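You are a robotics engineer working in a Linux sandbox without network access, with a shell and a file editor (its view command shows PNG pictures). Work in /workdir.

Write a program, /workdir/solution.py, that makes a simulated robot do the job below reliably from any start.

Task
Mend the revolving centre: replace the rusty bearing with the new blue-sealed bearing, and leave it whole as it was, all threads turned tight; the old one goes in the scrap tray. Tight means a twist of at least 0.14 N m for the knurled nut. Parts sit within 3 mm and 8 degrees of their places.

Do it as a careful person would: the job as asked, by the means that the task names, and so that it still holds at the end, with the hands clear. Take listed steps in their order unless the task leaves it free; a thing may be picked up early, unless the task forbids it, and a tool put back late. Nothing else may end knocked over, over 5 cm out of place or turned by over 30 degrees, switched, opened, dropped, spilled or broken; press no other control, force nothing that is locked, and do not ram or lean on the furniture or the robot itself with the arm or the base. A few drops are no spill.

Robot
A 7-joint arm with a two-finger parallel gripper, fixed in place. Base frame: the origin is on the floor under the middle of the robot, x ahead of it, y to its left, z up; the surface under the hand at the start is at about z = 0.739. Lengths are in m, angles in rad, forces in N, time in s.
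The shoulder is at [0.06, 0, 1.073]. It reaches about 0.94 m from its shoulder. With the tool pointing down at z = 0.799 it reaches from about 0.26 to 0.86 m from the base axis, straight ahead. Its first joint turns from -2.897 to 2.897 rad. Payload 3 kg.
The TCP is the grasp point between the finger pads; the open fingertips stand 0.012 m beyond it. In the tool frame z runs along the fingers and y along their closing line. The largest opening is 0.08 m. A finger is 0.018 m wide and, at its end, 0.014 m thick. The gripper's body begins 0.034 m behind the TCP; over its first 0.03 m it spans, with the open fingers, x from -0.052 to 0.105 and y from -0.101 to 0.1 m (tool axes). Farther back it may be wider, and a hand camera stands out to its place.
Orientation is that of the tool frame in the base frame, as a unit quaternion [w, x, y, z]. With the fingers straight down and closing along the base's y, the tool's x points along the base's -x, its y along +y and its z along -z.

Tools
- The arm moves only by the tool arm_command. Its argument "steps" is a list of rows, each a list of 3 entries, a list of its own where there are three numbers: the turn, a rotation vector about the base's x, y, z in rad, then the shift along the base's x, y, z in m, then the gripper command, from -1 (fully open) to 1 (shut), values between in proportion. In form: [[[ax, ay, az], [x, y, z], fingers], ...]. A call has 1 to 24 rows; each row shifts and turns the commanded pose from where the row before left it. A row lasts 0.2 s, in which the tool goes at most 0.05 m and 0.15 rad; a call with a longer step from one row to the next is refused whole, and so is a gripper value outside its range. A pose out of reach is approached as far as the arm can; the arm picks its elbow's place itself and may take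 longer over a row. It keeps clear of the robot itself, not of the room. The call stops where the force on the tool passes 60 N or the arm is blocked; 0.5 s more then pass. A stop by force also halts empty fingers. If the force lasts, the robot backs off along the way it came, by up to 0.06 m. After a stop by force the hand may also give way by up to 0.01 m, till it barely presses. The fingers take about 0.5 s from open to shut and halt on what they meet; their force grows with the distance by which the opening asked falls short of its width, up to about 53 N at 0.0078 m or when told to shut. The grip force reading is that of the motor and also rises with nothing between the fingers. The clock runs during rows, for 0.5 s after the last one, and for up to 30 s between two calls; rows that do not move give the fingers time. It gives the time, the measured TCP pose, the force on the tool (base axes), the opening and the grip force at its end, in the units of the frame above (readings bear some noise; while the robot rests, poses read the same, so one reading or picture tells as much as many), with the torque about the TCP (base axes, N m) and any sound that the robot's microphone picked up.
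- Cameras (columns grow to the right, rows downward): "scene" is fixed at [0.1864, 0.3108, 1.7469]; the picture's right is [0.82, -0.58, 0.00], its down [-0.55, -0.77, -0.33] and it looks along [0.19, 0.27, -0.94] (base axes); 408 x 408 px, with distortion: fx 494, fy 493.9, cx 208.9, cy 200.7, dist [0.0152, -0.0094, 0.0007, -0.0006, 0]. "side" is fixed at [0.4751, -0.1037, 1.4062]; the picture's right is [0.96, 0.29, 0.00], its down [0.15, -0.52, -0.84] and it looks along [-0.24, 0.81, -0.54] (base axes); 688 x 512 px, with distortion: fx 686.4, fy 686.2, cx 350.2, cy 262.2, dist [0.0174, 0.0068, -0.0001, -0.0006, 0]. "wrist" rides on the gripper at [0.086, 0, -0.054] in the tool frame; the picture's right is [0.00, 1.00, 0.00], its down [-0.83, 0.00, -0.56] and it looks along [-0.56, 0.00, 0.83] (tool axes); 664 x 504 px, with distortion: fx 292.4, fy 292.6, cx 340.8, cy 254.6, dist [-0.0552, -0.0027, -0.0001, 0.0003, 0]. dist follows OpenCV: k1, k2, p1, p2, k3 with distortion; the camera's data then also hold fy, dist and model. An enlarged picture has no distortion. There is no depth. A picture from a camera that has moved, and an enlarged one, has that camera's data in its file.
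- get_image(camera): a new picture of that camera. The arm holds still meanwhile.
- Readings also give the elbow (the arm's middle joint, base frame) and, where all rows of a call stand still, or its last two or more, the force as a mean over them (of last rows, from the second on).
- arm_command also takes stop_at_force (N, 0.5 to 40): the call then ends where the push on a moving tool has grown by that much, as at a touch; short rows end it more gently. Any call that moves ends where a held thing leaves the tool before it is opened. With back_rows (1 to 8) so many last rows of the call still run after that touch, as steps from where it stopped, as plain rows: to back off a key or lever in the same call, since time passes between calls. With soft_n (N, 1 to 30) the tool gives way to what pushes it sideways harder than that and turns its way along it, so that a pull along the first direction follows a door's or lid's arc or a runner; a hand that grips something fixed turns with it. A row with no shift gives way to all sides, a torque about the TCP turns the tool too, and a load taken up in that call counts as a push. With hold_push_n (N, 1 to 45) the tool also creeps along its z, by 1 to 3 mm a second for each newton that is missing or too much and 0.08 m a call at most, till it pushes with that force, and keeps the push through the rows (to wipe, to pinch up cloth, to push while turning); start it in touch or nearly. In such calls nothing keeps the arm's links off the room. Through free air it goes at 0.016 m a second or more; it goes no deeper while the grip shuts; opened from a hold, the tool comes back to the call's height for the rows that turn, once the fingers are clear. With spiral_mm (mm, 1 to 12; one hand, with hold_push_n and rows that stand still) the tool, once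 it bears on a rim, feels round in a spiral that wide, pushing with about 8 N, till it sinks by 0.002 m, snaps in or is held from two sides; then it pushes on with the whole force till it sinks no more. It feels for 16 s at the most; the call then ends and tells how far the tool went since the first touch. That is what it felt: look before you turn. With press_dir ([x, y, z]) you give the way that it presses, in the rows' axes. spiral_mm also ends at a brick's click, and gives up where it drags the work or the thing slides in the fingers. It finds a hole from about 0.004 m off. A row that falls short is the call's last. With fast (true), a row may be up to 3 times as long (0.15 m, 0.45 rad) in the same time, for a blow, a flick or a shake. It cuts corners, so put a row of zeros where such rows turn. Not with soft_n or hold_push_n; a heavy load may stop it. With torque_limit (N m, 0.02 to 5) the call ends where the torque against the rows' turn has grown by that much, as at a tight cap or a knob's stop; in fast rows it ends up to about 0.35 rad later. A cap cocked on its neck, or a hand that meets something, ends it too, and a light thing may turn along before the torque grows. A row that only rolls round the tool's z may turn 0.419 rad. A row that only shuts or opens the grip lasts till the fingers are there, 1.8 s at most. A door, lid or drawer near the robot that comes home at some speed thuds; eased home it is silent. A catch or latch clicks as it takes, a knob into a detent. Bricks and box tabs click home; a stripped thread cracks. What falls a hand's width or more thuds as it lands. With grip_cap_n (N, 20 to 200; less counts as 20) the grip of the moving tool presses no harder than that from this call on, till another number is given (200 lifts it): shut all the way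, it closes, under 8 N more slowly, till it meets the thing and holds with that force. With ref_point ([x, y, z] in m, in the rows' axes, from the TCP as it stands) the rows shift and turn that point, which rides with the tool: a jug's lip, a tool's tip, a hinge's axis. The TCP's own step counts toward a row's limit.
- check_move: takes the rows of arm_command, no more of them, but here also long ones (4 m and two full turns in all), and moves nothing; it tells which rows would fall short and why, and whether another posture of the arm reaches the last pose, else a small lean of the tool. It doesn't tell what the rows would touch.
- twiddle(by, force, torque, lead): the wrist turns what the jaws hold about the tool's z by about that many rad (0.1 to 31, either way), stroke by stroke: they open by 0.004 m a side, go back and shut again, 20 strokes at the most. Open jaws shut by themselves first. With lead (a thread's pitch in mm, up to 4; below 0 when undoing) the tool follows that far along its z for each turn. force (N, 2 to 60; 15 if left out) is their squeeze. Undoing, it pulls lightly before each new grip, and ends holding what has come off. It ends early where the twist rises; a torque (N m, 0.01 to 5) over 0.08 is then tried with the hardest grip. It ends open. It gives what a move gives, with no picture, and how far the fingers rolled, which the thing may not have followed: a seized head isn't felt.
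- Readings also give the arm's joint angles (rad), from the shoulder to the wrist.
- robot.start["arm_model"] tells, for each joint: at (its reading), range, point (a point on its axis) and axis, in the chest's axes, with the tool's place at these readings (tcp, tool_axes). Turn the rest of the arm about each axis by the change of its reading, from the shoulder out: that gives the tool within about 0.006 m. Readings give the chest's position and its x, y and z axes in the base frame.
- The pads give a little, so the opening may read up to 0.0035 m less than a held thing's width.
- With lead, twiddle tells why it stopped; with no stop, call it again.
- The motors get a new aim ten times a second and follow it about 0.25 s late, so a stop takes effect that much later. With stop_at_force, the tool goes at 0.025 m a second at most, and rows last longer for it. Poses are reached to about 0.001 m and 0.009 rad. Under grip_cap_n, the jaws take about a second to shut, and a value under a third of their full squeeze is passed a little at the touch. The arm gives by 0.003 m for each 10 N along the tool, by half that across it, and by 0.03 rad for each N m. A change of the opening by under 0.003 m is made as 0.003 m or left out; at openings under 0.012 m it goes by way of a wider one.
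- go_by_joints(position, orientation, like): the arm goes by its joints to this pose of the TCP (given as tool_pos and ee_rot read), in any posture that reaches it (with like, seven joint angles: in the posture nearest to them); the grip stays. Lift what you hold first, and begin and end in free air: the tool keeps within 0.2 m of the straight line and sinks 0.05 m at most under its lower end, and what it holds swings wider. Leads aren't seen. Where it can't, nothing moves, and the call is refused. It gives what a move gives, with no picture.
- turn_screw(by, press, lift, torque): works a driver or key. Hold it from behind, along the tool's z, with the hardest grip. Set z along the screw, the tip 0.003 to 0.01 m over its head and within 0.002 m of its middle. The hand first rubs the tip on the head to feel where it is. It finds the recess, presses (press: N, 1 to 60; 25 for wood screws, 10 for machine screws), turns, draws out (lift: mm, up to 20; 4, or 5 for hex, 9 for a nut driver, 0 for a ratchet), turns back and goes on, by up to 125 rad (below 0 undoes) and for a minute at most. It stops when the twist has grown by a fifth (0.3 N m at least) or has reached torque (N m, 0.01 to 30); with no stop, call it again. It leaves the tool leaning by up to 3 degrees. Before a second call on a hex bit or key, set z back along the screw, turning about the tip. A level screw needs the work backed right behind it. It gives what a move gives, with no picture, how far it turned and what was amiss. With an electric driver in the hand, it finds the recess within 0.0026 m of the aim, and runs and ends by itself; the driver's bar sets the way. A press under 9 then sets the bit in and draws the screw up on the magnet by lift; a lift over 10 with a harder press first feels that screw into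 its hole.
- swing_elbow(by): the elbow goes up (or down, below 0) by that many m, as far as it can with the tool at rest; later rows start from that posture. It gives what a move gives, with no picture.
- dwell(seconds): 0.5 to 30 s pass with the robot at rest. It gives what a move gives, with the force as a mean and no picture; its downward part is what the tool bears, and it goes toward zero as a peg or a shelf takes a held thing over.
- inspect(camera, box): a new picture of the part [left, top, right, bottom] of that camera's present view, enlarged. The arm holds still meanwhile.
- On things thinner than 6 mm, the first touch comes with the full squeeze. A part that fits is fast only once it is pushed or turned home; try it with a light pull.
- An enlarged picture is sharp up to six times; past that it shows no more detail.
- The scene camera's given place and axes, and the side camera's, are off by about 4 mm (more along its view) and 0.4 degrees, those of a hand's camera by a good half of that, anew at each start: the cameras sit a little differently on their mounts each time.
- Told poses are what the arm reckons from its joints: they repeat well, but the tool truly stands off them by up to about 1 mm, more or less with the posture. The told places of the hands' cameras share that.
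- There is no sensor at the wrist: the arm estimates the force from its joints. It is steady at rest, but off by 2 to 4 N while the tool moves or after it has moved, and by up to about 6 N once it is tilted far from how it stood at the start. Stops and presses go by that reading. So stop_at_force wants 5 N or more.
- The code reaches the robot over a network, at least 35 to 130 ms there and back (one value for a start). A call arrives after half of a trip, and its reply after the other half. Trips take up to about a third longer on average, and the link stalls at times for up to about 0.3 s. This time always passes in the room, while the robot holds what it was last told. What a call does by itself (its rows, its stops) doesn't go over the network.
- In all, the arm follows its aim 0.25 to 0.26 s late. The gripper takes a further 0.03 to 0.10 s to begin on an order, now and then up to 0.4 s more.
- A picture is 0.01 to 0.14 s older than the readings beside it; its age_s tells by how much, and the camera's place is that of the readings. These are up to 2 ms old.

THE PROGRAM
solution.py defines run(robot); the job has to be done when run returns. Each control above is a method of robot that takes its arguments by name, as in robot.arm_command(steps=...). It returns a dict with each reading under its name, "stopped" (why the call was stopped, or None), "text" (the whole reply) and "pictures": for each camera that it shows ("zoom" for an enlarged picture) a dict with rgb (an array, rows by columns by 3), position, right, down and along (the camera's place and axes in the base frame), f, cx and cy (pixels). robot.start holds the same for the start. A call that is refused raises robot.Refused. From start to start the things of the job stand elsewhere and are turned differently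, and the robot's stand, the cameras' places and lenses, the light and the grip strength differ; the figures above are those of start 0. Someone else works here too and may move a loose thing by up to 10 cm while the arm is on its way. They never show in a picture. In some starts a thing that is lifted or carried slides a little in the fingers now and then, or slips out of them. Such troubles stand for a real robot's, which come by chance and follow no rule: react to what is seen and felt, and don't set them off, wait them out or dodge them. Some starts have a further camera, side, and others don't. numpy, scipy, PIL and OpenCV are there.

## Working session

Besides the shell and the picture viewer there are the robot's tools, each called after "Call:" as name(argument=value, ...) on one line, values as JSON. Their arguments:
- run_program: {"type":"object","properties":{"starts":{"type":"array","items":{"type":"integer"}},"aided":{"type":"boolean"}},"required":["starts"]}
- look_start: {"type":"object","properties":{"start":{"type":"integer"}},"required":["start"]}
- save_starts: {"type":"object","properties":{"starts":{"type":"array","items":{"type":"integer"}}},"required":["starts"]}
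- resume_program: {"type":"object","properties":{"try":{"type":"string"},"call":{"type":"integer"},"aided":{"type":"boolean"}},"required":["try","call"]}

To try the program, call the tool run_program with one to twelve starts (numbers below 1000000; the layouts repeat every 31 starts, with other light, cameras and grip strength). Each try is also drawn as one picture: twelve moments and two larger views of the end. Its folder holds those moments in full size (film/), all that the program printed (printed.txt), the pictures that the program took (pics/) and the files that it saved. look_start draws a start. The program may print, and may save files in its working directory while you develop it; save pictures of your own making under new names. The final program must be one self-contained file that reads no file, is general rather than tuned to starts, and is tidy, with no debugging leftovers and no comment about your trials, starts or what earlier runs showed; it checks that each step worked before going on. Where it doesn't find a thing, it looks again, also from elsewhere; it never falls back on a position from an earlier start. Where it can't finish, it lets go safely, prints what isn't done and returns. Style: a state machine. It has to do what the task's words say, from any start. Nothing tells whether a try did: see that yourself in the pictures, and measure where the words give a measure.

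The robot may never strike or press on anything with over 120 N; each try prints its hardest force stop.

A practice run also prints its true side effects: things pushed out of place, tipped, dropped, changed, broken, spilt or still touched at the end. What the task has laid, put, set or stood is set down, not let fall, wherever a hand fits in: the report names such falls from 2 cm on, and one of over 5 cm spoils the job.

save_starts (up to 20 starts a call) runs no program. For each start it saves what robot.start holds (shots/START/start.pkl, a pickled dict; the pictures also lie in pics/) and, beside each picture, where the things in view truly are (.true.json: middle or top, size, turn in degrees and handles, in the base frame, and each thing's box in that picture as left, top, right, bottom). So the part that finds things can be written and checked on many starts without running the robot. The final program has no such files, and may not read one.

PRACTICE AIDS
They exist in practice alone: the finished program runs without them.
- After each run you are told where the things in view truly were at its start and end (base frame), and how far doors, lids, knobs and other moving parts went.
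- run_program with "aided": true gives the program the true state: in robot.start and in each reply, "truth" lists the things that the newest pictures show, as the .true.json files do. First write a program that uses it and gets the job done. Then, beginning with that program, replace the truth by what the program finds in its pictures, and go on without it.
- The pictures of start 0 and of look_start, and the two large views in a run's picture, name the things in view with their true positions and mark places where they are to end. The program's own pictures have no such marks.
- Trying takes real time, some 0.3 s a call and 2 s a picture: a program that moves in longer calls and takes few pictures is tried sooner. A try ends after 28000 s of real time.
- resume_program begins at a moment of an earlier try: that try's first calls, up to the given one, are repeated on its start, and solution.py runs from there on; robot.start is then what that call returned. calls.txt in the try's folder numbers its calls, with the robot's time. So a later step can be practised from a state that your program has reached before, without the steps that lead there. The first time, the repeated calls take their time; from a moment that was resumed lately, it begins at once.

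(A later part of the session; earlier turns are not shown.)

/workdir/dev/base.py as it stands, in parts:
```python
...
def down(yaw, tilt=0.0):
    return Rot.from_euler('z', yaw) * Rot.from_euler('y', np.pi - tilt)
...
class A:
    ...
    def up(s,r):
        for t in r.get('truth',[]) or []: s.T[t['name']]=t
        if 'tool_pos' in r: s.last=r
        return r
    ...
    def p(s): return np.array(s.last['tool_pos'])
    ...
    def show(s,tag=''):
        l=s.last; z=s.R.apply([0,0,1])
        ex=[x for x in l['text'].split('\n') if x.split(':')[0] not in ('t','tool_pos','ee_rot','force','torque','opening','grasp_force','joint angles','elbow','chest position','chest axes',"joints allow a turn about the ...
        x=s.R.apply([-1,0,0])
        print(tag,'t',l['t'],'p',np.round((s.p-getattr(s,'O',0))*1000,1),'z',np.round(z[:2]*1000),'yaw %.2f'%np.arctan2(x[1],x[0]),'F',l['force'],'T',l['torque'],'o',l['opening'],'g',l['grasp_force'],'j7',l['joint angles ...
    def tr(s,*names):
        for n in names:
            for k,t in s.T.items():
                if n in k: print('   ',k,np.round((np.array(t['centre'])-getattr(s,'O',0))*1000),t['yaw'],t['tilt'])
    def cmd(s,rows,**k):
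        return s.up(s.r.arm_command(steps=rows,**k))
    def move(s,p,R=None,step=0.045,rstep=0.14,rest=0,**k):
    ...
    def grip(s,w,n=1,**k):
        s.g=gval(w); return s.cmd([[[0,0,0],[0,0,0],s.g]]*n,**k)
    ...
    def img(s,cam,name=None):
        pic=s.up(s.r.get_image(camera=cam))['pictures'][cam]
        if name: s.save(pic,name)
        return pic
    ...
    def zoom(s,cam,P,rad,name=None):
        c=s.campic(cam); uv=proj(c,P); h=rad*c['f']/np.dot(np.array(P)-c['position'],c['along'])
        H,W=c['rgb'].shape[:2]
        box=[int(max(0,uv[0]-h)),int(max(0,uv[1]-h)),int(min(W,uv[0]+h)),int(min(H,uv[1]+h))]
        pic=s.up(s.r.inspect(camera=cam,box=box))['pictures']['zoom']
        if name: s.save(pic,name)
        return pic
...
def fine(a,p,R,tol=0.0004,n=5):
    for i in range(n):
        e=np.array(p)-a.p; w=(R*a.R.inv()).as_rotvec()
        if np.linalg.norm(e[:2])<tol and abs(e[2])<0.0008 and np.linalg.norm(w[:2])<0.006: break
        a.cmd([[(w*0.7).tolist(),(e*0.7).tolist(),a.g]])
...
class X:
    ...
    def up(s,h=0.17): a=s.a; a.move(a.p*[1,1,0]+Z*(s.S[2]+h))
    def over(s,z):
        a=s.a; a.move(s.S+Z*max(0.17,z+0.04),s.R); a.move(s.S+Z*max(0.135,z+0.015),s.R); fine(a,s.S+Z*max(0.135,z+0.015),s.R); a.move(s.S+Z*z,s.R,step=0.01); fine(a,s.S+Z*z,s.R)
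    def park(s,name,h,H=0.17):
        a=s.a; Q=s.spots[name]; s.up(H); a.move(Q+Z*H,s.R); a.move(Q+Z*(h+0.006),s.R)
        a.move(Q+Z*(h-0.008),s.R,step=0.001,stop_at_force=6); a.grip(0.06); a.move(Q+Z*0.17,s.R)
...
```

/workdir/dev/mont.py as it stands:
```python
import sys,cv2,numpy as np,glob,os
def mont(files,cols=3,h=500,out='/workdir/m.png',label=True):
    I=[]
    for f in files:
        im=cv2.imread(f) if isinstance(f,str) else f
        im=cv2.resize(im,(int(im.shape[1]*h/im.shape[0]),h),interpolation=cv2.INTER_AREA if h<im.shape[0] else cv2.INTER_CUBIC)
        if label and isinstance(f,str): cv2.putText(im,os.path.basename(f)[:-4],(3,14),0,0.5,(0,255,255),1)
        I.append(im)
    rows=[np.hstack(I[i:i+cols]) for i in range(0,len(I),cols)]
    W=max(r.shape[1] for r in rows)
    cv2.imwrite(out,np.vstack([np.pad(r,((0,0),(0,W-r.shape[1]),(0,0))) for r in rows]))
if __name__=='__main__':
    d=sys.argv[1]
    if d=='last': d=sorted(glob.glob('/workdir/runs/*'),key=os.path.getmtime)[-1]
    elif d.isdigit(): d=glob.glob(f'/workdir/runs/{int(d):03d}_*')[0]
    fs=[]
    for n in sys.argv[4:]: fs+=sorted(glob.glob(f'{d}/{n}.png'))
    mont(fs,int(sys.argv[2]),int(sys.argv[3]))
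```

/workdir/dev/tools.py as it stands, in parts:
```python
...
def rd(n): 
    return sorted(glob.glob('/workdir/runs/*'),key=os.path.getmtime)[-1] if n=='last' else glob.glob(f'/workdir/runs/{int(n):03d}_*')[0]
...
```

```bash
cd /workdir; head -n 6 $(ls -dt runs/* | head -1)/printed.txt | cut -c1-300
```

```text
STOPPED t 15.2 p [-285.1  110.6   81.6] z [7. 8.] yaw 1.04 F [2.0, -0.7, 1.5] T [0.08, 0.08, -0.02] o 0.0 g 32.3 j7 0.429 stopped in row 4: the held thing left the tool; the commanded pose is now the measured one
tw t 91.7 p [  0.3   0.6 122.6] z [0. 8.] yaw -1.58 F [0.4, 1.7, 2.1] T [-0.13, -0.01, 0.01] o 0.0389 g 0.0 j7 -3.29 mean force: [0.34, 1.8, 2.05] | fingers rolled: -16.232 | strokes: 6
    knurled nut [  0.   0. 115.] 115.0 0
tw t 164.0 p [  0.1   0.4 126.4] z [-6.  8.] yaw -2.29 F [0.2, 1.0, 0.2] T [0.0, -0.09, -0.13] o 0.0386 g 0.1 j7 -2.618 mean force: [0.18, 1.04, 0.15] | fingers rolled: -14.992 | strokes: 6
    knurled nut [  0.   0. 117.] -104.0 0
on t 178.2 p [  0.2  -0.6 117.4] z [-2.  3.] yaw 1.05 F [0.6, 0.6, 1.1] T [0.0, 0.03, 0.02] o 0.0386 g 0.1 j7 0.101 
```

```bash
cd /workdir && cat > dev/e11.py <<'EOF'
def run(robot):
    x=X(robot); a=x.a; S=x.S
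    out=[]
    def log(t):
        h=a.T['centre head']; out.append('%s:%.0f/%d'%(t,(a.p[2]-h['foot_top_z'][0])*1000,h['tilt']))
    a.move(S+Z*0.25,x.R); a.img('wrist')
    Q=S-x.u*0.15+x.v*0.22
    for mode in 'TS':
        if mode=='S':
            R=x.R; h=0.0706; a.move(S+Z*0.25,R); x.over(0.067+h)
        else:
            R=down(x.yaw+np.pi,-0.6); h=0.030; a.move(S+Z*0.25,down(x.yaw+np.pi)); a.move(S+Z*0.2,R); fine(a,S+Z*0.2,R); a.move(S+Z*(0.067+h),R,step=0.005,stop_at_force=8); a.show('at'); fine(a,S+Z*(0.067+h),R)
        a.grip(0); a.show(mode); log('grip'); print(a.last['joint angles'])
        if mode=='T': a.zoom('side',a.p+Z*0.04,0.1,'side'); a.img('wrist','wr')
        a.cmd([[[0,0,0],[0,0,0.008],1]]*9); log('lift')
        for k in range(2):
            for P in (Q+Z*(h+0.14),Q+Z*(h+0.01),Q+Z*(h+0.14),S+Z*(h+0.14)):
                a.move(P,R); log('')
                if a.last['opening']<0.015: print(mode,' '.join(out)); return
        fine(a,S+Z*(h+0.14),R); a.move(S+Z*(h+0.06),R,step=0.004,stop_at_force=8); a.show('back'); log('back'); print(mode,' '.join(out)); out.clear()
        a.grip(0.08); a.move(S+Z*0.25,R)
EOF
cat dev/base.py dev/e11.py > solution.py
```

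```text
(no output)
```

Call:
run_program(starts=[11,5,12,14], aided=true)

```text
start 11: the program ran to its end; ended at 70 s after 43 calls; force stops 0; side effects: none; picture: runs/015_start11/film.png
truly, at the start (base frame, m): blue-sealed bearing middle [0.499, 0.538, 0.749], turned 89.0 degrees; centre head middle [0.417, 0.608, 0.85], turned -53.0 degrees; scrap top [0.631, 0.394, 0.749], turned -53.0 degrees
truly, at the end (base frame, m): thrust washer middle [0.417, 0.608, 0.807], turned -53.0 degrees; blue-sealed bearing middle [0.499, 0.538, 0.749], turned 89.0 degrees; bearing spacer middle [0.417, 0.608, 0.83], turned -53.0 degrees; red-sealed bearing middle [0.417, 0.608, 0.843], turned -53.0 degrees; centre head middle [0.168, 0.597, 0.793], turned -54.0 degrees; knurled nut middle [0.417, 0.608, 0.855], turned -96.0 degrees; rusty bearing middle [0.417, 0.608, 0.816], turned -53.0 degrees; scrap top [0.631, 0.394, 0.749], turned -53.0 degrees
at t 14.2 p [-0.3 -0.3 97.7] z [278. 488.] yaw -2.10 F [1.0, 1.8, 0.3] T [-0.09, -0.02, -0.07] o 0.08 g 0.0 j7 -2.665 
T t 17.2 p [ 0.  -0.2 97.3] z [293. 487.] yaw -2.10 F [1.8, 0.6, 2.5] T [0.09, 0.04, -0.02] o 0.0536 g 42.2 j7 -2.649 mean force: [1.2, 0.12, 2.6]
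[0.997, 0.698, -0.038, 1.936, -0.543, -0.112, -2.649]
back t 38.4 p [-0.1 -0.1 97.3] z [290. 488.] yaw -2.10 F [0.3, 1.1, -2.1] T [-0.07, -0.18, -0.02] o 0.0536 g 42.1 j7 -2.646 stopped in row 20: FORCE
T grip:30/0 lift:30/0 :31/1 :31/0 :31/1 :31/1 :30/0 :31/1 :31/1 :31/1 back:30/0
S t 59.0 p [  0.1   0.2 137.5] z [ 4. -2.] yaw 1.04 F [1.1, -0.7, 1.1] T [0.01, 0.0, -0.2] o 0.0214 g 42.4 j7 -0.082 mean force: [1.05, 0.25, 1.3]
[1.194, 0.705, -0.187, 1.546, 0.148, 0.904, -0.082]
S grip:70/0 lift:71/0 :71/0 :71/0 :71/0 :70/0 :169/0

start 5: the program crashed; ended at 52 s after 31 calls; force stops 0; side effects: none; picture: runs/015_start5/film.png
truly, at the start (base frame, m): blue-sealed bearing middle [0.36, 0.683, 0.743], turned -170.0 degrees; centre head middle [0.234, 0.767, 0.845], turned -40.0 degrees; scrap top [0.489, 0.605, 0.743], turned -40.0 degrees
truly, at the end (base frame, m): blue-sealed bearing middle [0.36, 0.683, 0.743], turned -170.0 degrees; centre head middle [0.234, 0.767, 0.845], turned -40.0 degrees; scrap top [0.489, 0.605, 0.743], turned -40.0 degrees; centre leaflet middle [0.298, 0.976, 0.87], turned -45.0 degrees; scrap tray middle [0.489, 0.605, 0.755], turned -40.0 degrees
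at t 16.3 p [-0.6 -0.4 98.3] z [126. 552.] yaw -1.80 F [1.7, -1.1, 3.9] T [-0.17, 0.16, 0.28] o 0.0801 g 0.0 j7 -2.37 
T t 22.1 p [-0.1 -0.3 98. ] z [127. 551.] yaw -1.79 F [-4.4, -6.9, 11.5] T [-0.18, -0.12, -0.03] o 0.0539 g 51.7 j7 -2.381 mean force: [-4.23, -7.2, 11.56]
[0.902, 0.988, 0.478, 1.489, -1.134, 0.258, -2.381]
back t 42.5 p [ 0.  -0.3 97.8] z [128. 553.] yaw -1.80 F [0.8, -1.0, -1.4] T [-0.14, 0.03, 0.24] o 0.0539 g 51.9 j7 -2.381 stopped in row 21: FORCE
T grip:31/0 lift:31/1 :31/1 :31/0 :31/0 :30/0 :30/0 :31/1 :31/0 :31/0 back:31/0
Traceback (most recent call last):
  File "solution.py", line 119, in run
    R=x.R; h=0.0706; a.move(S+Z*0.25,R); x.over(0.067+h)
                                         ~~~~~~^^^^^^^^^
  File "solution.py", line 102, in over
    a=s.a; a.move(s.S+Z*max(0.17,z+0.04),s.R); a.move(s.S+Z*max(0.135,z+0.015),s.R); fine(a,s.S+Z*max(0.135,z+0.015),s.R); a.move(s.S+Z*z,s.R,step=0.01); fine(a,s.S+Z*z,s.R)
                                                                                     ~~~~^^^^^^^^^^^^^^^^^^^^^^^^^^^^^^^^
  File "solution.py", line 86, in fine
    a.cmd([[(w*0.7).tolist(),(e*0.7).tolist(),a.g]])
    ~~~~~^^^^^^^^^^^^^^^^^^^^^^^^^^^^^^^^^^^^^^^^^^^
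  File "solution.py", line 31, in cmd
    return s.up(s.r.arm_command(steps=rows,**k))
                ~~~~~~~~~~~~~~~^^^^^^^^^^^^^^^^
Refused: row 1 steps farther than a row can; nothing moved

start 12: the program ran to its end; ended at 96 s after 60 calls; force stops 0; side effects: none; picture: runs/015_start12/film.png
truly, at the start (base frame, m): blue-sealed bearing middle [0.255, 0.653, 0.743], turned -156.0 degrees; centre head middle [0.251, 0.762, 0.844], turned -35.0 degrees; scrap top [0.52, 0.622, 0.743], turned -35.0 degrees
truly, at the end (base frame, m): blue-sealed bearing middle [0.255, 0.653, 0.743], turned -156.0 degrees; centre head middle [0.251, 0.762, 0.844], turned -36.0 degrees; scrap top [0.52, 0.622, 0.743], turned -35.0 degrees; centre leaflet middle [0.474, 0.938, 0.869], turned -36.0 degrees; scrap tray middle [0.52, 0.622, 0.754], turned -35.0 degrees
at t 19.1 p [-0.3 -0.2 98.8] z [137. 551.] yaw -1.81 F [1.0, -1.6, 4.5] T [0.18, 0.26, 0.12] o 0.08 g 0.0 j7 -2.628 
T t 24.7 p [-0.1 -0.6 98.3] z [133. 550.] yaw -1.82 F [-0.4, -6.6, 11.4] T [0.23, 0.25, 0.18] o 0.0536 g 38.0 j7 -2.667 mean force: [-0.6, -7.04, 11.45]
[1.11, 0.908, 0.19, 1.559, -0.642, 0.106, -2.667]
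back t 49.0 p [-0.1 -0.3 98.4] z [141. 551.] yaw -1.81 F [3.1, -1.1, -2.7] T [0.07, 0.45, 0.14] o 0.0536 g 37.9 j7 -2.621 stopped in row 21: FORCE
T grip:31/0 lift:32/1 :32/0 :32/1 :32/0 :31/0 :32/1 :32/0 :31/1 :31/0 back:31/1
S t 69.1 p [  0.1   0.1 137.4] z [ 1. -2.] yaw 1.33 F [-0.3, -0.7, -0.8] T [0.19, 0.09, 0.09] o 0.0214 g 38.2 j7 -0.056 mean force: [0.13, -0.61, -0.82]
[1.412, 1.042, -0.159, 0.955, 0.147, 1.155, -0.056]
back t 93.2 p [  0.3   0.  137.6] z [-3.  0.] yaw 1.33 F [1.0, -1.3, -5.4] T [0.14, 0.23, 0.09] o 0.0214 g 38.6 j7 -0.052 stopped in row 21: FORCE
S grip:70/0 lift:71/0 :70/0 :71/1 :70/0 :71/1 :71/0 :71/0 :71/0 :71/0 back:71/0

start 14: the program ran to its end; ended at 87 s after 50 calls; force stops 0; side effects: none; picture: runs/015_start14/film.png
truly, at the start (base frame, m): blue-sealed bearing middle [0.42, 0.348, 0.755], turned 2.0 degrees; centre head middle [0.463, 0.552, 0.857], turned -59.0 degrees; scrap top [0.651, 0.315, 0.755], turned -59.0 degrees
truly, at the end (base frame, m): blue-sealed bearing middle [0.42, 0.348, 0.755], turned 2.0 degrees; centre head middle [0.463, 0.552, 0.857], turned -58.0 degrees; scrap top [0.651, 0.315, 0.755], turned -59.0 degrees; centre leaflet middle [0.706, 0.726, 0.882], turned -58.0 degrees; scrap tray middle [0.651, 0.315, 0.767], turned -59.0 degrees
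at t 16.1 p [-0.1 -0.2 99.1] z [332. 454.] yaw -2.19 F [-1.3, -1.1, 6.3] T [-0.04, 0.06, 0.11] o 0.0801 g 0.0 j7 -1.97 
T t 20.9 p [-0.6  0.  97.7] z [333. 458.] yaw -2.20 F [-5.7, -4.9, 11.0] T [0.03, 0.03, 0.07] o 0.0536 g 43.5 j7 -1.939 mean force: [-5.37, -5.06, 11.12]
[0.527, 0.696, 0.305, 1.869, -1.457, 0.061, -1.939]
back t 44.8 p [  0.1  -0.3 122.6] z [327. 455.] yaw -2.19 F [-1.8, -1.1, -2.8] T [0.05, -0.01, 0.11] o 0.0536 g 43.3 j7 -2.115 stopped in row 14: FORCE
T grip:31/0 lift:31/1 :31/0 :31/0 :30/1 :31/0 :31/1 :31/1 :31/1 :31/1 back:31/1
S t 57.7 p [ -0.7   0.9 138.7] z [-1.  2.] yaw 0.95 F [-1.9, 3.4, 3.8] T [-0.09, 0.0, 0.04] o 0.0214 g 43.6 j7 0.133 mean force: [-1.43, 2.61, 3.35]
[0.684, 0.644, 0.302, 1.656, -0.232, 0.876, 0.133]
back t 84.5 p [ -0.6   0.6 138.6] z [-1.  2.] yaw 0.95 F [1.1, 2.2, -1.9] T [0.01, 0.14, 0.05] o 0.0214 g 43.1 j7 0.143 stopped in row 20: FORCE
S grip:72/0 lift:71/0 :71/0 :71/0 :72/0 :72/1 :72/1 :71/0 :72/0 :71/0 back:72/0
```

```bash
cd /workdir; python3 -c "
import sys; sys.path.insert(0,'dev')
from tools import *
mont([f'{rd(n)}/{k}.png' for n,k in((15,'side'),(16,'side'),(17,'side'),(15,'wr'))],4,360)"
```

```text
Traceback (most recent call last):
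  File "<string>", line 4, in <module>
    mont([f'{rd(n)}/{k}.png' for n,k in((15,'side'),(16,'side'),(17,'side'),(15,'wr'))],4,360)
             ~~^^^
  File "/workdir/dev/tools.py", line 6, in rd
    return sorted(glob.glob('/workdir/runs/*'),key=os.path.getmtime)[-1] if n=='last' else glob.glob(f'/workdir/runs/{int(n):03d}_*')[0]
                                                                                           ~~~~~~~~~~~~~~~~~~~~~~~~~~~~~~~~~~~~~~~~~~^^^
IndexError: list index out of range
```

View /workdir/m.png

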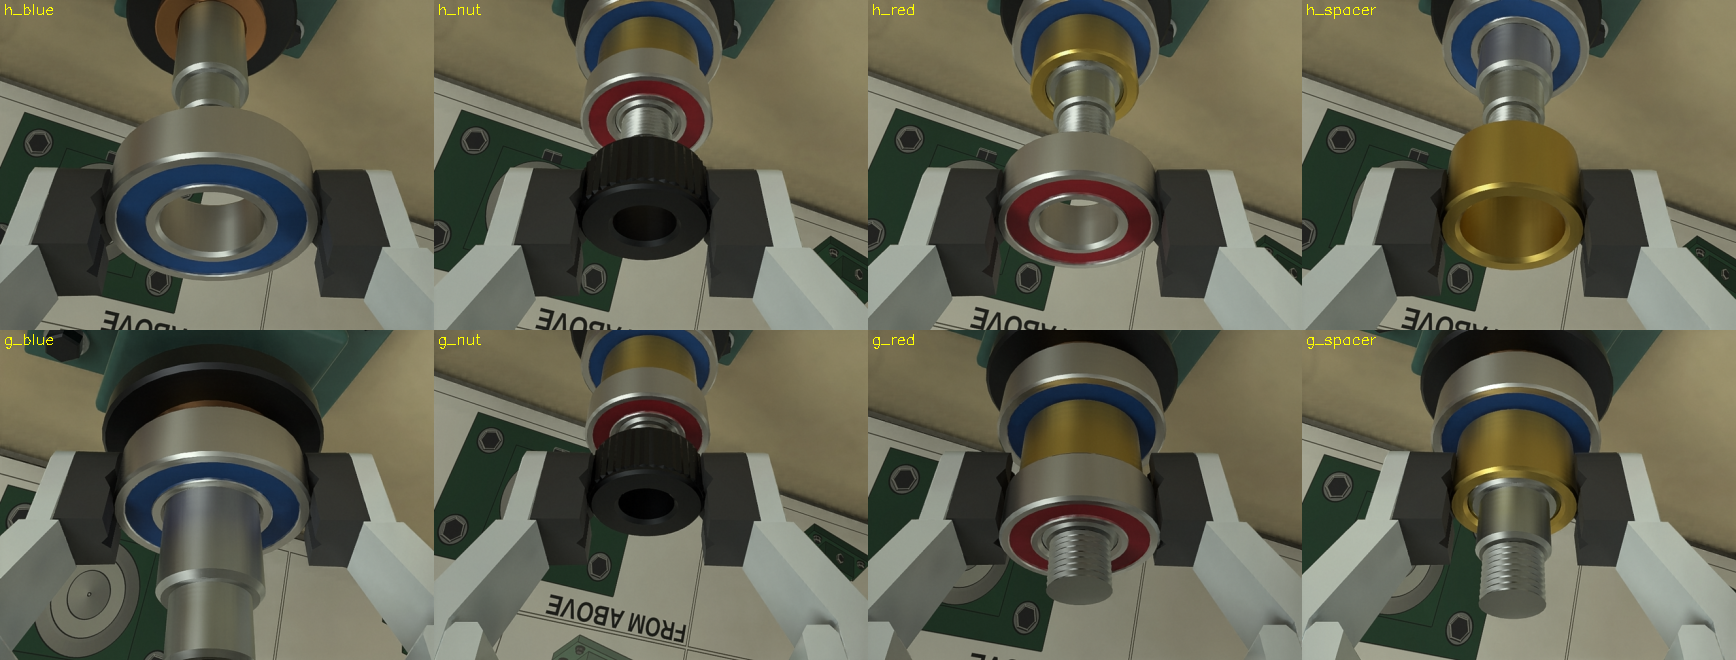

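```bash
cd /workdir && python3 - <<'EOF'
s=open('dev/tools.py').read()
s=s.replace("    return sorted(glob.glob('/workdir/runs/*')","    if isinstance(n,tuple): return f'/workdir/runs/{n[0]:03d}_start{n[1]}'\n    return sorted(glob.glob('/workdir/runs/*')")
open('dev/tools.py','w').write(s)
EOF
cat > dev/e12.py <<'EOF'
def run(robot):
    x=X(robot); a=x.a; S=x.S
    out=[]
    def log(t):
        h=a.T['centre head']; out.append('%s%.0f/%d'%(t,(a.p[2]-h['foot_top_z'][0])*1000,h['tilt']))
    a.move(S+Z*0.22,x.R); a.img('wrist')
    Q=S-x.u*0.15+x.v*0.22
    for mode in 'TS':
        if mode=='S':
            R=x.R; h=0.0706; a.move(S+Z*0.22,R); x.over(0.067+h)
        else:
            R=down(x.yaw+np.pi/2,-0.65); h=0.032; a.move(S+Z*0.22,down(x.yaw+np.pi/2)); a.move(S+Z*0.2,R); fine(a,S+Z*0.2,R); a.move(S+Z*(0.067+h),R,step=0.005,stop_at_force=8); fine(a,S+Z*(0.067+h),R)
        a.grip(0); log('grip'); print(a.last['joint angles'],a.last['force'],a.last['grasp_force'])
        if mode=='T': a.zoom('side',a.p+Z*0.04,0.1,'side'); a.img('wrist','wr')
        a.cmd([[[0,0,0],[0,0,0.008],1]]*9); log('lift')
        for k in range(4):
            for P in (Q+Z*(h+0.14),Q+Z*(h+0.015),Q+Z*(h+0.14),S+Z*(h+0.14)):
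                a.move(P,R); log('')
                if a.last['opening']<0.015:
                    print(mode,' '.join(out)); a.tr('head'); a.up(robot.dwell(seconds=2)); a.tr('head'); return
        fine(a,S+Z*(h+0.14),R); a.move(S+Z*(h+0.06),R,step=0.004,stop_at_force=8); log('back'); print(mode,' '.join(out)); out.clear()
        a.grip(0.08); a.move(S+Z*0.22,R)
EOF
cat dev/base.py dev/e12.py > solution.py
cat >> solution.py <<'EOF'
_run=run
def run(robot):
    try: _run(robot)
    except Exception as e: print('EXC',repr(e))
EOF
```

```text
(no output)
```

Call:
run_program(starts=[11,0,1,2,4,6,7,9], aided=true)

```text
start 11: the program ran to its end; ended at 33 s after 24 calls; force stops 0; side effects: lc cone on the floor; picture: runs/016_start11/film.png
truly, at the start (base frame, m): blue-sealed bearing middle [0.499, 0.538, 0.749], turned 89.0 degrees; centre head middle [0.417, 0.608, 0.85], turned -53.0 degrees; scrap top [0.631, 0.394, 0.749], turned -53.0 degrees
truly, at the end (base frame, m): blue-sealed bearing middle [0.499, 0.538, 0.749], turned 89.0 degrees; red-sealed bearing middle [0.417, 0.608, 0.843], turned -53.0 degrees; centre head middle [-0.246, 0.253, 0.03], turned 41.0 degrees; knurled nut middle [0.417, 0.608, 0.855], turned -96.0 degrees; rusty bearing middle [0.417, 0.608, 0.816], turned -53.0 degrees; scrap top [0.631, 0.394, 0.749], turned -53.0 degrees; centre leaflet middle [0.541, 0.813, 0.876], turned -58.0 degrees; scrap tray middle [0.631, 0.394, 0.76], turned -53.0 degrees
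[1.236, 0.848, -0.077, 1.429, -0.672, 1.086, -1.033] [4.0, 1.5, 0.7] 41.9
STOPPED t 30.4 p [ -0.1  -1.5 171. ] z [ 522. -305.] yaw 2.61 F [1.3, -2.1, 0.8] T [0.3, 0.09, 0.02] o 0.0 g 29.2 j7 -1.1 heard: thud | stopped in row 6: the held thing left the tool; the commanded pose is now the measured one
T grip32/0 lift32/0 33/1 32/0 33/0 198/114
    centre head [-275.  -23.   24.] 26.0 114
    centre head [-659. -351. -713.] -139.0 90

start 0: the program ran to its end; ended at 41 s after 23 calls; force stops 0; side effects: none; picture: runs/016_start0/film.png
truly, at the start (base frame, m): blue-sealed bearing middle [0.473, 0.544, 0.745], turned 137.0 degrees; centre head middle [0.395, 0.627, 0.846], turned -53.0 degrees; scrap top [0.328, 0.523, 0.745], turned -44.0 degrees
truly, at the end (base frame, m): blue-sealed bearing middle [0.473, 0.544, 0.745], turned 137.0 degrees; bearing spacer middle [0.395, 0.627, 0.826], turned -53.0 degrees; red-sealed bearing middle [0.395, 0.627, 0.839], turned -53.0 degrees; centre head middle [0.234, 0.594, 0.779], turned -53.0 degrees; knurled nut middle [0.395, 0.627, 0.852], turned -91.0 degrees; rusty bearing middle [0.395, 0.627, 0.812], turned -53.0 degrees; scrap top [0.328, 0.523, 0.745], turned -44.0 degrees; scrap tray middle [0.328, 0.523, 0.756], turned -44.0 degrees; centre leaflet middle [0.585, 0.819, 0.871], turned -55.0 degrees
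[0.798, 0.99, 0.623, 1.356, -1.206, 1.363, -0.874] [-0.5, 1.0, 0.0] 52.3
STOPPED t 38.8 p [-107.1  -11.4  172.7] z [ 531. -287.] yaw 2.64 F [0.6, 0.2, -1.0] T [-0.02, -0.12, -0.23] o 0.0 g 40.6 j7 -0.757 stopped in row 4: the held thing left the tool; the commanded pose is now the measured one
T grip32/0 lift33/0 33/0 32/0 33/0 32/0 32/0 32/0 32/0 33/0 32/0 32/0 32/0 173/0
    centre head [-161.  -33.   40.] -53.0 0
    centre head [-161.  -33.   40.] -53.0 0

start 1: the program ran to its end; ended at 110 s after 66 calls; force stops 0; side effects: none; picture: runs/016_start1/film.png
truly, at the start (base frame, m): blue-sealed bearing middle [0.606, 0.3, 0.75], turned 157.0 degrees; centre head middle [0.507, 0.579, 0.851], turned -56.0 degrees; scrap top [0.588, 0.463, 0.75], turned 20.0 degrees
truly, at the end (base frame, m): blue-sealed bearing middle [0.606, 0.3, 0.75], turned 157.0 degrees; centre head middle [0.507, 0.579, 0.851], turned -56.0 degrees; scrap top [0.588, 0.463, 0.75], turned 20.0 degrees; scrap tray middle [0.588, 0.463, 0.761], turned 20.0 degrees; centre leaflet middle [0.739, 0.627, 0.876], turned -52.0 degrees
[1.075, 0.932, -0.033, 1.274, -0.689, 1.148, -1.07] [2.0, -2.0, -0.1] 39.2
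T grip33/0 lift34/1 33/0 33/0 33/0 33/0 33/0 33/0 33/0 32/0 33/0 33/0 33/0 32/0 33/0 33/1 33/0 33/0 back32/0
[0.895, 0.777, 0.023, 1.407, -0.012, 0.955, 0.005] [1.8, -0.8, 0.6] 38.6
S grip70/0 lift71/0 70/1 71/1 70/0 70/0 71/1 70/1 71/0 71/0 70/1 70/0 71/0 71/0 70/0 71/0 71/1 71/1 back70/0

start 2: the program ran to its end; ended at 103 s after 69 calls; force stops 0; side effects: none; picture: runs/016_start2/film.png
truly, at the start (base frame, m): blue-sealed bearing middle [0.499, 0.701, 0.745], turned -61.0 degrees; centre head middle [0.486, 0.581, 0.847], turned -56.0 degrees; scrap top [0.688, 0.356, 0.745], turned -56.0 degrees
truly, at the end (base frame, m): blue-sealed bearing middle [0.499, 0.701, 0.745], turned -61.0 degrees; centre head middle [0.486, 0.581, 0.847], turned -55.0 degrees; scrap top [0.688, 0.356, 0.745], turned -56.0 degrees; centre leaflet middle [0.664, 0.749, 0.872], turned -63.0 degrees; scrap tray middle [0.688, 0.356, 0.757], turned -56.0 degrees
[0.864, 0.934, 0.309, 1.318, -0.963, 1.237, -0.949] [-0.9, 1.1, 2.1] 52.8
T grip31/0 lift31/0 31/0 31/0 31/0 32/0 32/0 31/0 31/0 31/0 32/1 31/0 31/0 32/0 32/1 31/0 31/0 31/0 back32/0
[0.695, 0.778, 0.316, 1.456, -0.271, 0.955, 0.147] [0.3, -0.4, 1.1] 53.4
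S grip71/0 lift70/0 71/0 71/0 70/0 71/0 71/0 71/0 71/0 70/0 71/1 71/0 71/0 71/0 71/0 71/0 71/0 71/0 back71/0

start 4: the program ran to its end; ended at 62 s after 41 calls; force stops 0; side effects: none; picture: runs/016_start4/film.png
truly, at the start (base frame, m): blue-sealed bearing middle [0.475, 0.527, 0.756], turned -157.0 degrees; centre head middle [0.422, 0.692, 0.857], turned -54.0 degrees; scrap top [0.631, 0.474, 0.756], turned -54.0 degrees
truly, at the end (base frame, m): blue-sealed bearing middle [0.475, 0.527, 0.756], turned -157.0 degrees; centre head middle [0.422, 0.692, 0.857], turned -52.0 degrees; scrap top [0.631, 0.474, 0.756], turned -54.0 degrees; centre leaflet middle [0.574, 0.841, 0.883], turned -74.0 degrees; scrap tray middle [0.631, 0.474, 0.767], turned -54.0 degrees
[1.119, 1.187, 0.244, 0.817, -0.887, 1.374, -1.143] [1.7, 5.2, -0.6] 48.7
T grip32/0 lift32/0 32/1 32/0 32/0 33/1 32/0 32/0 32/0 32/0 33/1 33/1 33/0 33/0 32/0 32/0 32/0 33/1 back32/0
EXC Refused('row 1 steps farther than a row can; nothing moved')

start 6: the program ran to its end; ended at 104 s after 64 calls; force stops 0; side effects: none; picture: runs/016_start6/film.png
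truly, at the start (base frame, m): blue-sealed bearing middle [0.507, 0.679, 0.745], turned 47.0 degrees; centre head middle [0.367, 0.689, 0.846], turned -49.0 degrees; scrap top [0.309, 0.554, 0.745], turned -118.0 degrees
truly, at the end (base frame, m): blue-sealed bearing middle [0.507, 0.679, 0.745], turned 47.0 degrees; centre head middle [0.367, 0.689, 0.846], turned -50.0 degrees; scrap top [0.309, 0.554, 0.745], turned -118.0 degrees; scrap tray middle [0.309, 0.554, 0.756], turned -118.0 degrees; centre leaflet middle [0.586, 0.888, 0.871], turned -50.0 degrees
[1.208, 1.037, 0.136, 1.103, -0.815, 1.239, -1.072] [-3.5, -2.0, -0.1] 43.0
T grip32/0 lift32/0 33/0 33/0 33/0 32/0 32/0 32/0 33/0 33/0 33/0 33/0 33/0 33/0 33/0 33/0 33/0 33/0 back32/0
[1.197, 0.874, -0.066, 1.241, 0.061, 1.028, -0.03] [0.5, 1.3, 1.5] 42.3
S grip72/0 lift72/1 73/1 72/1 72/1 73/1 73/1 72/1 72/1 73/1 73/1 72/1 72/1 72/1 73/1 73/1 72/1 73/1 back72/0

start 7: the program ran to its end; ended at 110 s after 65 calls; force stops 0; side effects: none; picture: runs/016_start7/film.png
truly, at the start (base frame, m): blue-sealed bearing middle [0.647, 0.337, 0.752], turned 20.0 degrees; centre head middle [0.598, 0.447, 0.853], turned -76.0 degrees; scrap top [0.482, 0.325, 0.752], turned -16.0 degrees; scrap tray middle [0.482, 0.325, 0.763], turned -16.0 degrees
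truly, at the end (base frame, m): blue-sealed bearing middle [0.647, 0.337, 0.752], turned 20.0 degrees; centre head middle [0.598, 0.447, 0.853], turned -80.0 degrees; scrap top [0.482, 0.325, 0.752], turned -16.0 degrees; scrap tray middle [0.482, 0.325, 0.763], turned -16.0 degrees; centre leaflet middle [0.841, 0.562, 0.878], turned -83.0 degrees
[0.908, 0.824, -0.099, 1.47, -0.667, 1.068, -1.028] [2.3, 2.9, 1.1] 65.2
T grip32/0 lift33/0 32/0 33/0 33/0 33/0 32/0 33/1 32/0 33/0 33/0 33/0 33/0 33/0 33/0 33/0 33/0 33/0 back33/0
[0.77, 0.674, -0.094, 1.581, 0.079, 0.888, -0.049] [0.3, 0.3, -0.5] 65.6
S grip70/0 lift71/0 71/0 71/0 71/0 71/0 71/0 71/0 71/0 71/0 72/0 71/0 71/0 71/0 72/0 72/0 72/0 72/0 back72/0

start 9: the program ran to its end; ended at 40 s after 28 calls; force stops 0; side effects: none; picture: runs/016_start9/film.png
truly, at the start (base frame, m): blue-sealed bearing middle [0.483, 0.502, 0.751], turned -134.0 degrees; centre head middle [0.452, 0.606, 0.852], turned -54.0 degrees; scrap top [0.553, 0.366, 0.751], turned 155.0 degrees
truly, at the end (base frame, m): thrust washer middle [0.452, 0.606, 0.809], turned -54.0 degrees; blue-sealed bearing middle [0.483, 0.502, 0.751], turned -134.0 degrees; bearing spacer middle [0.452, 0.606, 0.832], turned -54.0 degrees; red-sealed bearing middle [0.452, 0.606, 0.845], turned -54.0 degrees; centre head middle [0.156, 0.449, 0.772], turned 142.0 degrees; knurled nut middle [0.452, 0.606, 0.858], turned 57.0 degrees; rusty bearing middle [0.452, 0.606, 0.818], turned -54.0 degrees; scrap top [0.553, 0.366, 0.751], turned 155.0 degrees
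[1.182, 0.894, -0.066, 1.342, -0.672, 1.115, -1.061] [3.0, 2.0, 0.7] 52.5
STOPPED t 37.4 p [-265.8   -6.1  172.1] z [ 511. -335.] yaw 2.57 F [2.1, -1.2, -1.2] T [0.12, 0.21, 0.06] o 0.0 g 36.4 j7 -0.759 stopped in row 3: the held thing left the tool; the commanded pose is now the measured one
T grip33/0 lift32/0 32/0 33/0 33/0 34/0 33/0 33/0 33/0 33/0 33/0 33/0 176/90
    centre head [-311. -145.   27.] -38.0 90
    centre head [-296. -157.   27.] 142.0 90
```

```bash
cd /workdir
cat > dev/e13.py <<'EOF'
def pull(a,top,w,twist=0,stop=None):
    out=[]
    for i in range(60):
        F=np.array(a.last['force']); d=F*0.00008; d[2]=0.0025
        a.cmd([[[0,0,twist if a.p[2]>top-0.02 else 0],d.tolist(),1]]); out.append('%.0f:%.0f'%((a.p-a.O)[2]*1000,-a.last['force'][2]))
        if a.last['opening']<w-0.003 or a.p[2]>top or a.last['stopped'] or -a.last['force'][2]>50: break
    print(' '.join(out[2:]),a.last['opening'])
def roll(a,ang,**k):
    n=int(np.ceil(abs(ang)/0.4)); r=a.cmd([[[0,0,ang/n],[0,0,0],a.g]]*n,**k)
    if r['stopped'] or 'short' in r['text']: a.show('roll')
def run(robot):
    x=X(robot); a=x.a; S=x.S
    x.spots['head']=S-x.u*0.1+x.v*0.28
    a.move(S-x.u*0.02+Z*0.2,x.R); x.over(0.1376); a.grip(0); print(a.last['joint angles'],a.last['grasp_force']); a.cmd([[[0,0,0],[0,0,0.008],1]]*8); a.show('up'); x.park('head',0.07,0.2)
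    a.grip(0.05); x.over(0.104); a.zoom('wrist',S+Z*0.11,0.03); a.tr('nut'); a.grip(0); pull(a,S[2]+0.108,0.032)
    a.cmd([[[0,0,0],[0,0,a.last['force'][2]*0.0004],1]]); a.grip(0.04); x.over(0.120)
    roll(a,-1.6); t0=a.last['t']; out=[]
    for i in range(10):
        a.grip(0); roll(a,4.6); F=a.last['force']; z0=a.p[2]; a.cmd([[[0,0,0],[0,0,0.003],1]]); out.append('%s %.1f'%(np.round(F),(a.p[2]-z0)*1000))
        if a.p[2]-z0>0.0018: break
        a.cmd([[[0,0,0],[0,0,-0.0023],1]]); a.grip(0.038); roll(a,-4.6)
    print(out,a.last['t']-t0,a.last['joint angles']); a.tr('nut')
    x.park('nut',0.015)
    x.over(0.105); a.grip(0); pull(a,S[2]+0.118,0.032); x.park('red',0.013)
    x.over(0.094); a.grip(0); a.cmd([[[0,0,0],[0,0,0.005],1]]*8,stop_at_force=15); x.park('spacer',0.015)
    x.over(0.081); a.grip(0); pull(a,S[2]+0.11,0.042,0.14); x.park('rusty',0.015)
_run=run
def run(robot):
    try: _run(robot)
    except Exception as e: print('EXC',repr(e))
EOF
cat dev/base.py dev/e13.py > solution.py
```

```text
(no output)
```

Call:
run_program(starts=[26,12,1,7], aided=true)

```text
start 26: the program ran to its end; ended at 233 s after 187 calls; force stops 0; side effects: none; picture: runs/017_start26/film.png
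truly, at the start (base frame, m): blue-sealed bearing middle [0.348, 0.759, 0.741], turned 49.0 degrees; centre head middle [0.155, 0.794, 0.842], turned -34.0 degrees; scrap top [0.425, 0.657, 0.741], turned -34.0 degrees
truly, at the end (base frame, m): thrust washer middle [0.155, 0.794, 0.799], turned -35.0 degrees; blue-sealed bearing middle [0.348, 0.759, 0.741], turned 49.0 degrees; bearing spacer middle [-0.015, 0.553, 0.743], turned -35.0 degrees; red-sealed bearing middle [-0.004, 0.622, 0.74], turned -36.0 degrees; centre head middle [-0.134, 0.728, 0.775], turned -34.0 degrees; knurled nut middle [0.002, 0.691, 0.741], turned -4.0 degrees; rusty bearing middle [-0.087, 0.621, 0.741], turned -35.0 degrees; scrap top [0.425, 0.657, 0.741], turned -34.0 degrees
[1.316, 1.157, 0.305, 0.77, -0.29, 1.241, 0.087] 33.9
up t 13.6 p [ -0.8  -0.4 201.8] z [-4.  2.] yaw 1.45 F [0.2, 1.5, -5.9] T [-0.26, -0.01, -0.1] o 0.0214 g 34.3 j7 0.079 
    knurled nut [  0.   0. 112.] -141.0 0
105:13 106:19 106:24 106:28 106:33 106:36 106:41 106:42 106:42 106:40 106:40 106:41 106:40 106:11 0.0312
['[-1.  1.  2.] 0.0', '[-1.  2.  1.] 0.0', '[-0.  0.  1.] 0.0', '[-1.  0.  1.] 0.0', '[-1.  1.  1.] 0.0', '[ 1.  2. -0.] 0.0', '[0. 1. 2.] 0.0', '[ 0.  1. -1.] 2.5'] 71.79999999999998 [1.201, 1.234, 0.611, 0.75, -0.604, 1.278, -2.824]
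    knurled nut [  0.   0. 120.] 168.0 0
107:13 116:-1 117:-0 119:0 0.0312
83:12 87:11 90:11 93:10 95:10 98:12 101:10 104:8 109:2 111:2 0.0412

start 12: the program ran to its end; ended at 228 s after 168 calls; force stops 0; side effects: none; picture: runs/017_start12/film.png
truly, at the start (base frame, m): blue-sealed bearing middle [0.255, 0.653, 0.743], turned -156.0 degrees; centre head middle [0.251, 0.762, 0.844], turned -35.0 degrees; scrap top [0.52, 0.622, 0.743], turned -35.0 degrees
truly, at the end (base frame, m): thrust washer middle [0.252, 0.762, 0.801], turned -36.0 degrees; blue-sealed bearing middle [0.255, 0.653, 0.743], turned -156.0 degrees; bearing spacer middle [0.053, 0.546, 0.745], turned -35.0 degrees; red-sealed bearing middle [0.071, 0.612, 0.742], turned -35.0 degrees; centre head middle [-0.045, 0.734, 0.777], turned -35.0 degrees; knurled nut middle [0.087, 0.681, 0.743], turned 9.0 degrees; rusty bearing middle [-0.011, 0.622, 0.743], turned -36.0 degrees; scrap top [0.52, 0.622, 0.743], turned -35.0 degrees
[1.309, 1.03, 0.03, 0.967, -0.035, 1.145, 0.009] 37.6
up t 13.3 p [  0.3  -0.5 202.2] z [ 4. -2.] yaw 1.33 F [1.1, -0.8, -7.9] T [0.19, 0.2, -0.26] o 0.0214 g 38.2 j7 0.009 
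    knurled nut [  0.   0. 111.] -35.0 0
104:15 104:18 104:22 105:25 110:26 0.0311
['[3. 4. 1.] 0.0', '[ 2.  4. -0.] 0.0', '[1. 3. 0.] 0.0', '[2. 3. 0.] 0.0', '[ 2.  3. -1.] 0.0', '[ 2.  2. -0.] 0.0', '[ 3.  3. -0.] 0.0', '[ 3.  4. -2.] 0.0', '[ 2.  4. -1.] 1.9'] 86.69999999999999 [1.005, 1.143, 0.627, 0.942, -0.604, 1.206, -2.791]
    knurled nut [  0.   0. 119.] -179.0 0
105:16 114:8 117:1 119:2 0.0311
83:13 87:14 94:12 96:12 99:12 101:11 110:2 0.0412

start 1: the program ran to its end; ended at 220 s after 176 calls; force stops 0; side effects: none; picture: runs/017_start1/film.png
truly, at the start (base frame, m): blue-sealed bearing middle [0.606, 0.3, 0.75], turned 157.0 degrees; centre head middle [0.507, 0.579, 0.851], turned -56.0 degrees; scrap top [0.588, 0.463, 0.75], turned 20.0 degrees
truly, at the end (base frame, m): thrust washer middle [0.507, 0.579, 0.808], turned -56.0 degrees; blue-sealed bearing middle [0.606, 0.3, 0.75], turned 157.0 degrees; bearing spacer middle [0.238, 0.46, 0.752], turned -56.0 degrees; red-sealed bearing middle [0.281, 0.516, 0.749], turned -56.0 degrees; centre head middle [0.224, 0.671, 0.784], turned -56.0 degrees; knurled nut middle [0.323, 0.57, 0.75], turned -166.0 degrees; rusty bearing middle [0.211, 0.557, 0.75], turned -57.0 degrees; scrap top [0.588, 0.463, 0.75], turned 20.0 degrees; scrap tray middle [0.588, 0.463, 0.761], turned 20.0 degrees
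[0.925, 0.784, -0.019, 1.391, 0.023, 0.972, -0.012] 39.2
up t 14.1 p [  0.    0.3 201.7] z [-5. -3.] yaw 0.91 F [0.6, -1.5, -6.0] T [0.12, 0.08, 0.17] o 0.0213 g 38.9 j7 -0.005 
    knurled nut [  0.   0. 112.] -39.0 0
104:14 104:19 104:21 104:26 104:29 104:33 105:37 106:40 106:43 106:44 106:48 107:49 109:49 0.0312
['[ 5. -2.  1.] 0.0', '[ 3. -3.  3.] 0.0', '[ 6.  1. -1.] 0.1', '[ 2. -1.  1.] 0.0', '[ 0. -2.  3.] 0.0', '[ 1. -1. -1.] 0.0', '[ 0. -4. -1.] 2.3'] 63.900000000000006 [0.501, 0.89, 0.564, 1.381, -0.508, 1.016, -2.751]
    knurled nut [  0.   0. 120.] 6.0 0
106:16 106:19 106:24 106:27 106:32 106:37 107:38 139:-2 0.0312
81:13 81:18 81:21 81:26 81:28 82:33 82:36 84:37 86:36 102:31 114:1 0.0411

start 7: the program ran to its end; ended at 223 s after 176 calls; force stops 0; side effects: none; picture: runs/017_start7/film.png
truly, at the start (base frame, m): blue-sealed bearing middle [0.647, 0.337, 0.752], turned 20.0 degrees; centre head middle [0.598, 0.447, 0.853], turned -76.0 degrees; scrap top [0.482, 0.325, 0.752], turned -16.0 degrees; scrap tray middle [0.482, 0.325, 0.763], turned -16.0 degrees
truly, at the end (base frame, m): thrust washer middle [0.598, 0.447, 0.81], turned -76.0 degrees; blue-sealed bearing middle [0.647, 0.337, 0.752], turned 20.0 degrees; bearing spacer middle [0.309, 0.389, 0.754], turned -78.0 degrees; red-sealed bearing middle [0.36, 0.432, 0.751], turned -78.0 degrees; centre head middle [0.342, 0.599, 0.786], turned -76.0 degrees; knurled nut middle [0.415, 0.478, 0.752], turned -36.0 degrees; rusty bearing middle [0.304, 0.489, 0.752], turned -77.0 degrees; scrap top [0.482, 0.325, 0.752], turned -16.0 degrees; scrap tray middle [0.482, 0.325, 0.763], turned -16.0 degrees
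[0.78, 0.677, -0.105, 1.576, 0.082, 0.894, -0.049] 64.6
up t 11.0 p [ -0.4   0.6 200.6] z [-1. -3.] yaw 0.70 F [0.8, 0.0, -8.1] T [0.1, 0.04, 0.35] o 0.0212 g 65.1 j7 -0.038 
    knurled nut [  0.   0. 111.] -76.0 0
104:19 104:24 104:28 104:34 104:38 104:43 104:47 104:51 0.031
['[ 2. -1. -0.] 0.0', '[2. 0. 3.] 0.0', '[1. 0. 0.] 0.0', '[2. 0. 2.] 0.0', '[ 0. -0.  2.] 0.1', '[ 2. -2.  2.] 0.0', '[ 1. -0.  3.] 0.0', '[ 2. -0.  2.] 0.0', '[ 0.  1. -0.] 2.7'] 79.5 [0.3, 0.754, 0.482, 1.569, -0.415, 0.922, -2.765]
    knurled nut [  1.  -1. 120.] 136.0 0
106:15 106:17 108:18 119:-1 0.0308
82:15 85:16 88:17 91:17 95:15 97:12 99:16 102:13 108:0 111:1 0.0408
```

```bash
cd /workdir && cat > dev/e14.py <<'EOF'
def roll(a,ang,step=0.4,**k):
    n=int(np.ceil(abs(ang)/step)); r=a.cmd([[[0,0,ang/n],[0,0,0],a.g]]*n,**k); return r
def nut(a):
    t=a.T['knurled nut']; return '%.0f/%.0f'%((t['centre'][2]-a.O[2])*1000,t['yaw'])
def unscrew(x):
    a=x.a; a.grip(0.04); x.over(0.120); roll(a,-1.6)
    for i in range(10):
        a.grip(0); roll(a,4.6); z0=a.p[2]; a.cmd([[[0,0,0],[0,0,0.003],1]])
        if a.p[2]-z0>0.0018: break
        a.cmd([[[0,0,0],[0,0,-0.0023],1]]); a.grip(0.038); roll(a,-4.6)
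    print('strokes',i+1)
def run(robot):
    x=X(robot); a=x.a; S=x.S
    x.spots['head']=S-x.u*0.1+x.v*0.28
    a.move(S-x.u*0.02+Z*0.2,x.R); x.over(0.1376); a.grip(0); a.cmd([[[0,0,0],[0,0,0.008],1]]*8); x.park('head',0.07,0.2)
    a.move(S+Z*0.17,x.R); a.zoom('wrist',S+Z*0.11,0.03); print(nut(a)); unscrew(x)
    a.move(a.p+Z*0.008); a.move(S+Z*0.138,x.R); fine(a,S+Z*0.136,x.R); a.move(S+Z*0.118,x.R,step=0.001,stop_at_force=5); print('on',nut(a))
    a.grip(0.038); a.move(S+Z*0.121,x.R); roll(a,3.0); print(nut(a))
    for i in range(10):
        a.grip(0); j=a.last['joint angles'][6]; T0=a.last['torque'][2]; r=roll(a,-4.6,step=0.2,torque_limit=0.2); print(nut(a),'%.2f'%(a.last['joint angles'][6]-j),T0,a.last['torque'][2],str(r['stopped'])[:30],r.get('heard',''))
        j=a.last['joint angles'][6]; a.grip(0.038); a.move(S+Z*0.120,down(x.yaw+3.0))
    for t in(0.2,0.3,0.5):
        r=a.up(robot.twiddle(by=2,lead=1,force=30,torque=t)); print(t,nut(a),r['fingers rolled'],r['strokes'],r['stopped'],r.get('heard',''))
    a.grip(0)
    for i in range(3):
        r=roll(a,-0.1); print(nut(a),a.last['torque'][2],r.get('heard',''))
    unscrew(x); x.park('nut',0.015)
    x.over(0.105); a.grip(0); out=[]
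    for i in range(8):
        F=np.array(a.last['force']); d=F*0.00008; d[2]=0.002
        a.cmd([[[0,0,0],d.tolist(),1]]); out.append('%.0f:%.0f'%((a.p-a.O)[2]*1000,-a.last['force'][2]))
        roll(a,0.6*(-1)**i); out.append('r%.0f:%.0f:%.2f'%((a.p-a.O)[2]*1000,-a.last['force'][2],a.last['torque'][2]))
    print(*out)
_run=run
def run(robot):
    try: _run(robot)
    except Exception as e: print('EXC',repr(e))
EOF
cat dev/base.py dev/e14.py > solution.py
```

```text
(no output)
```

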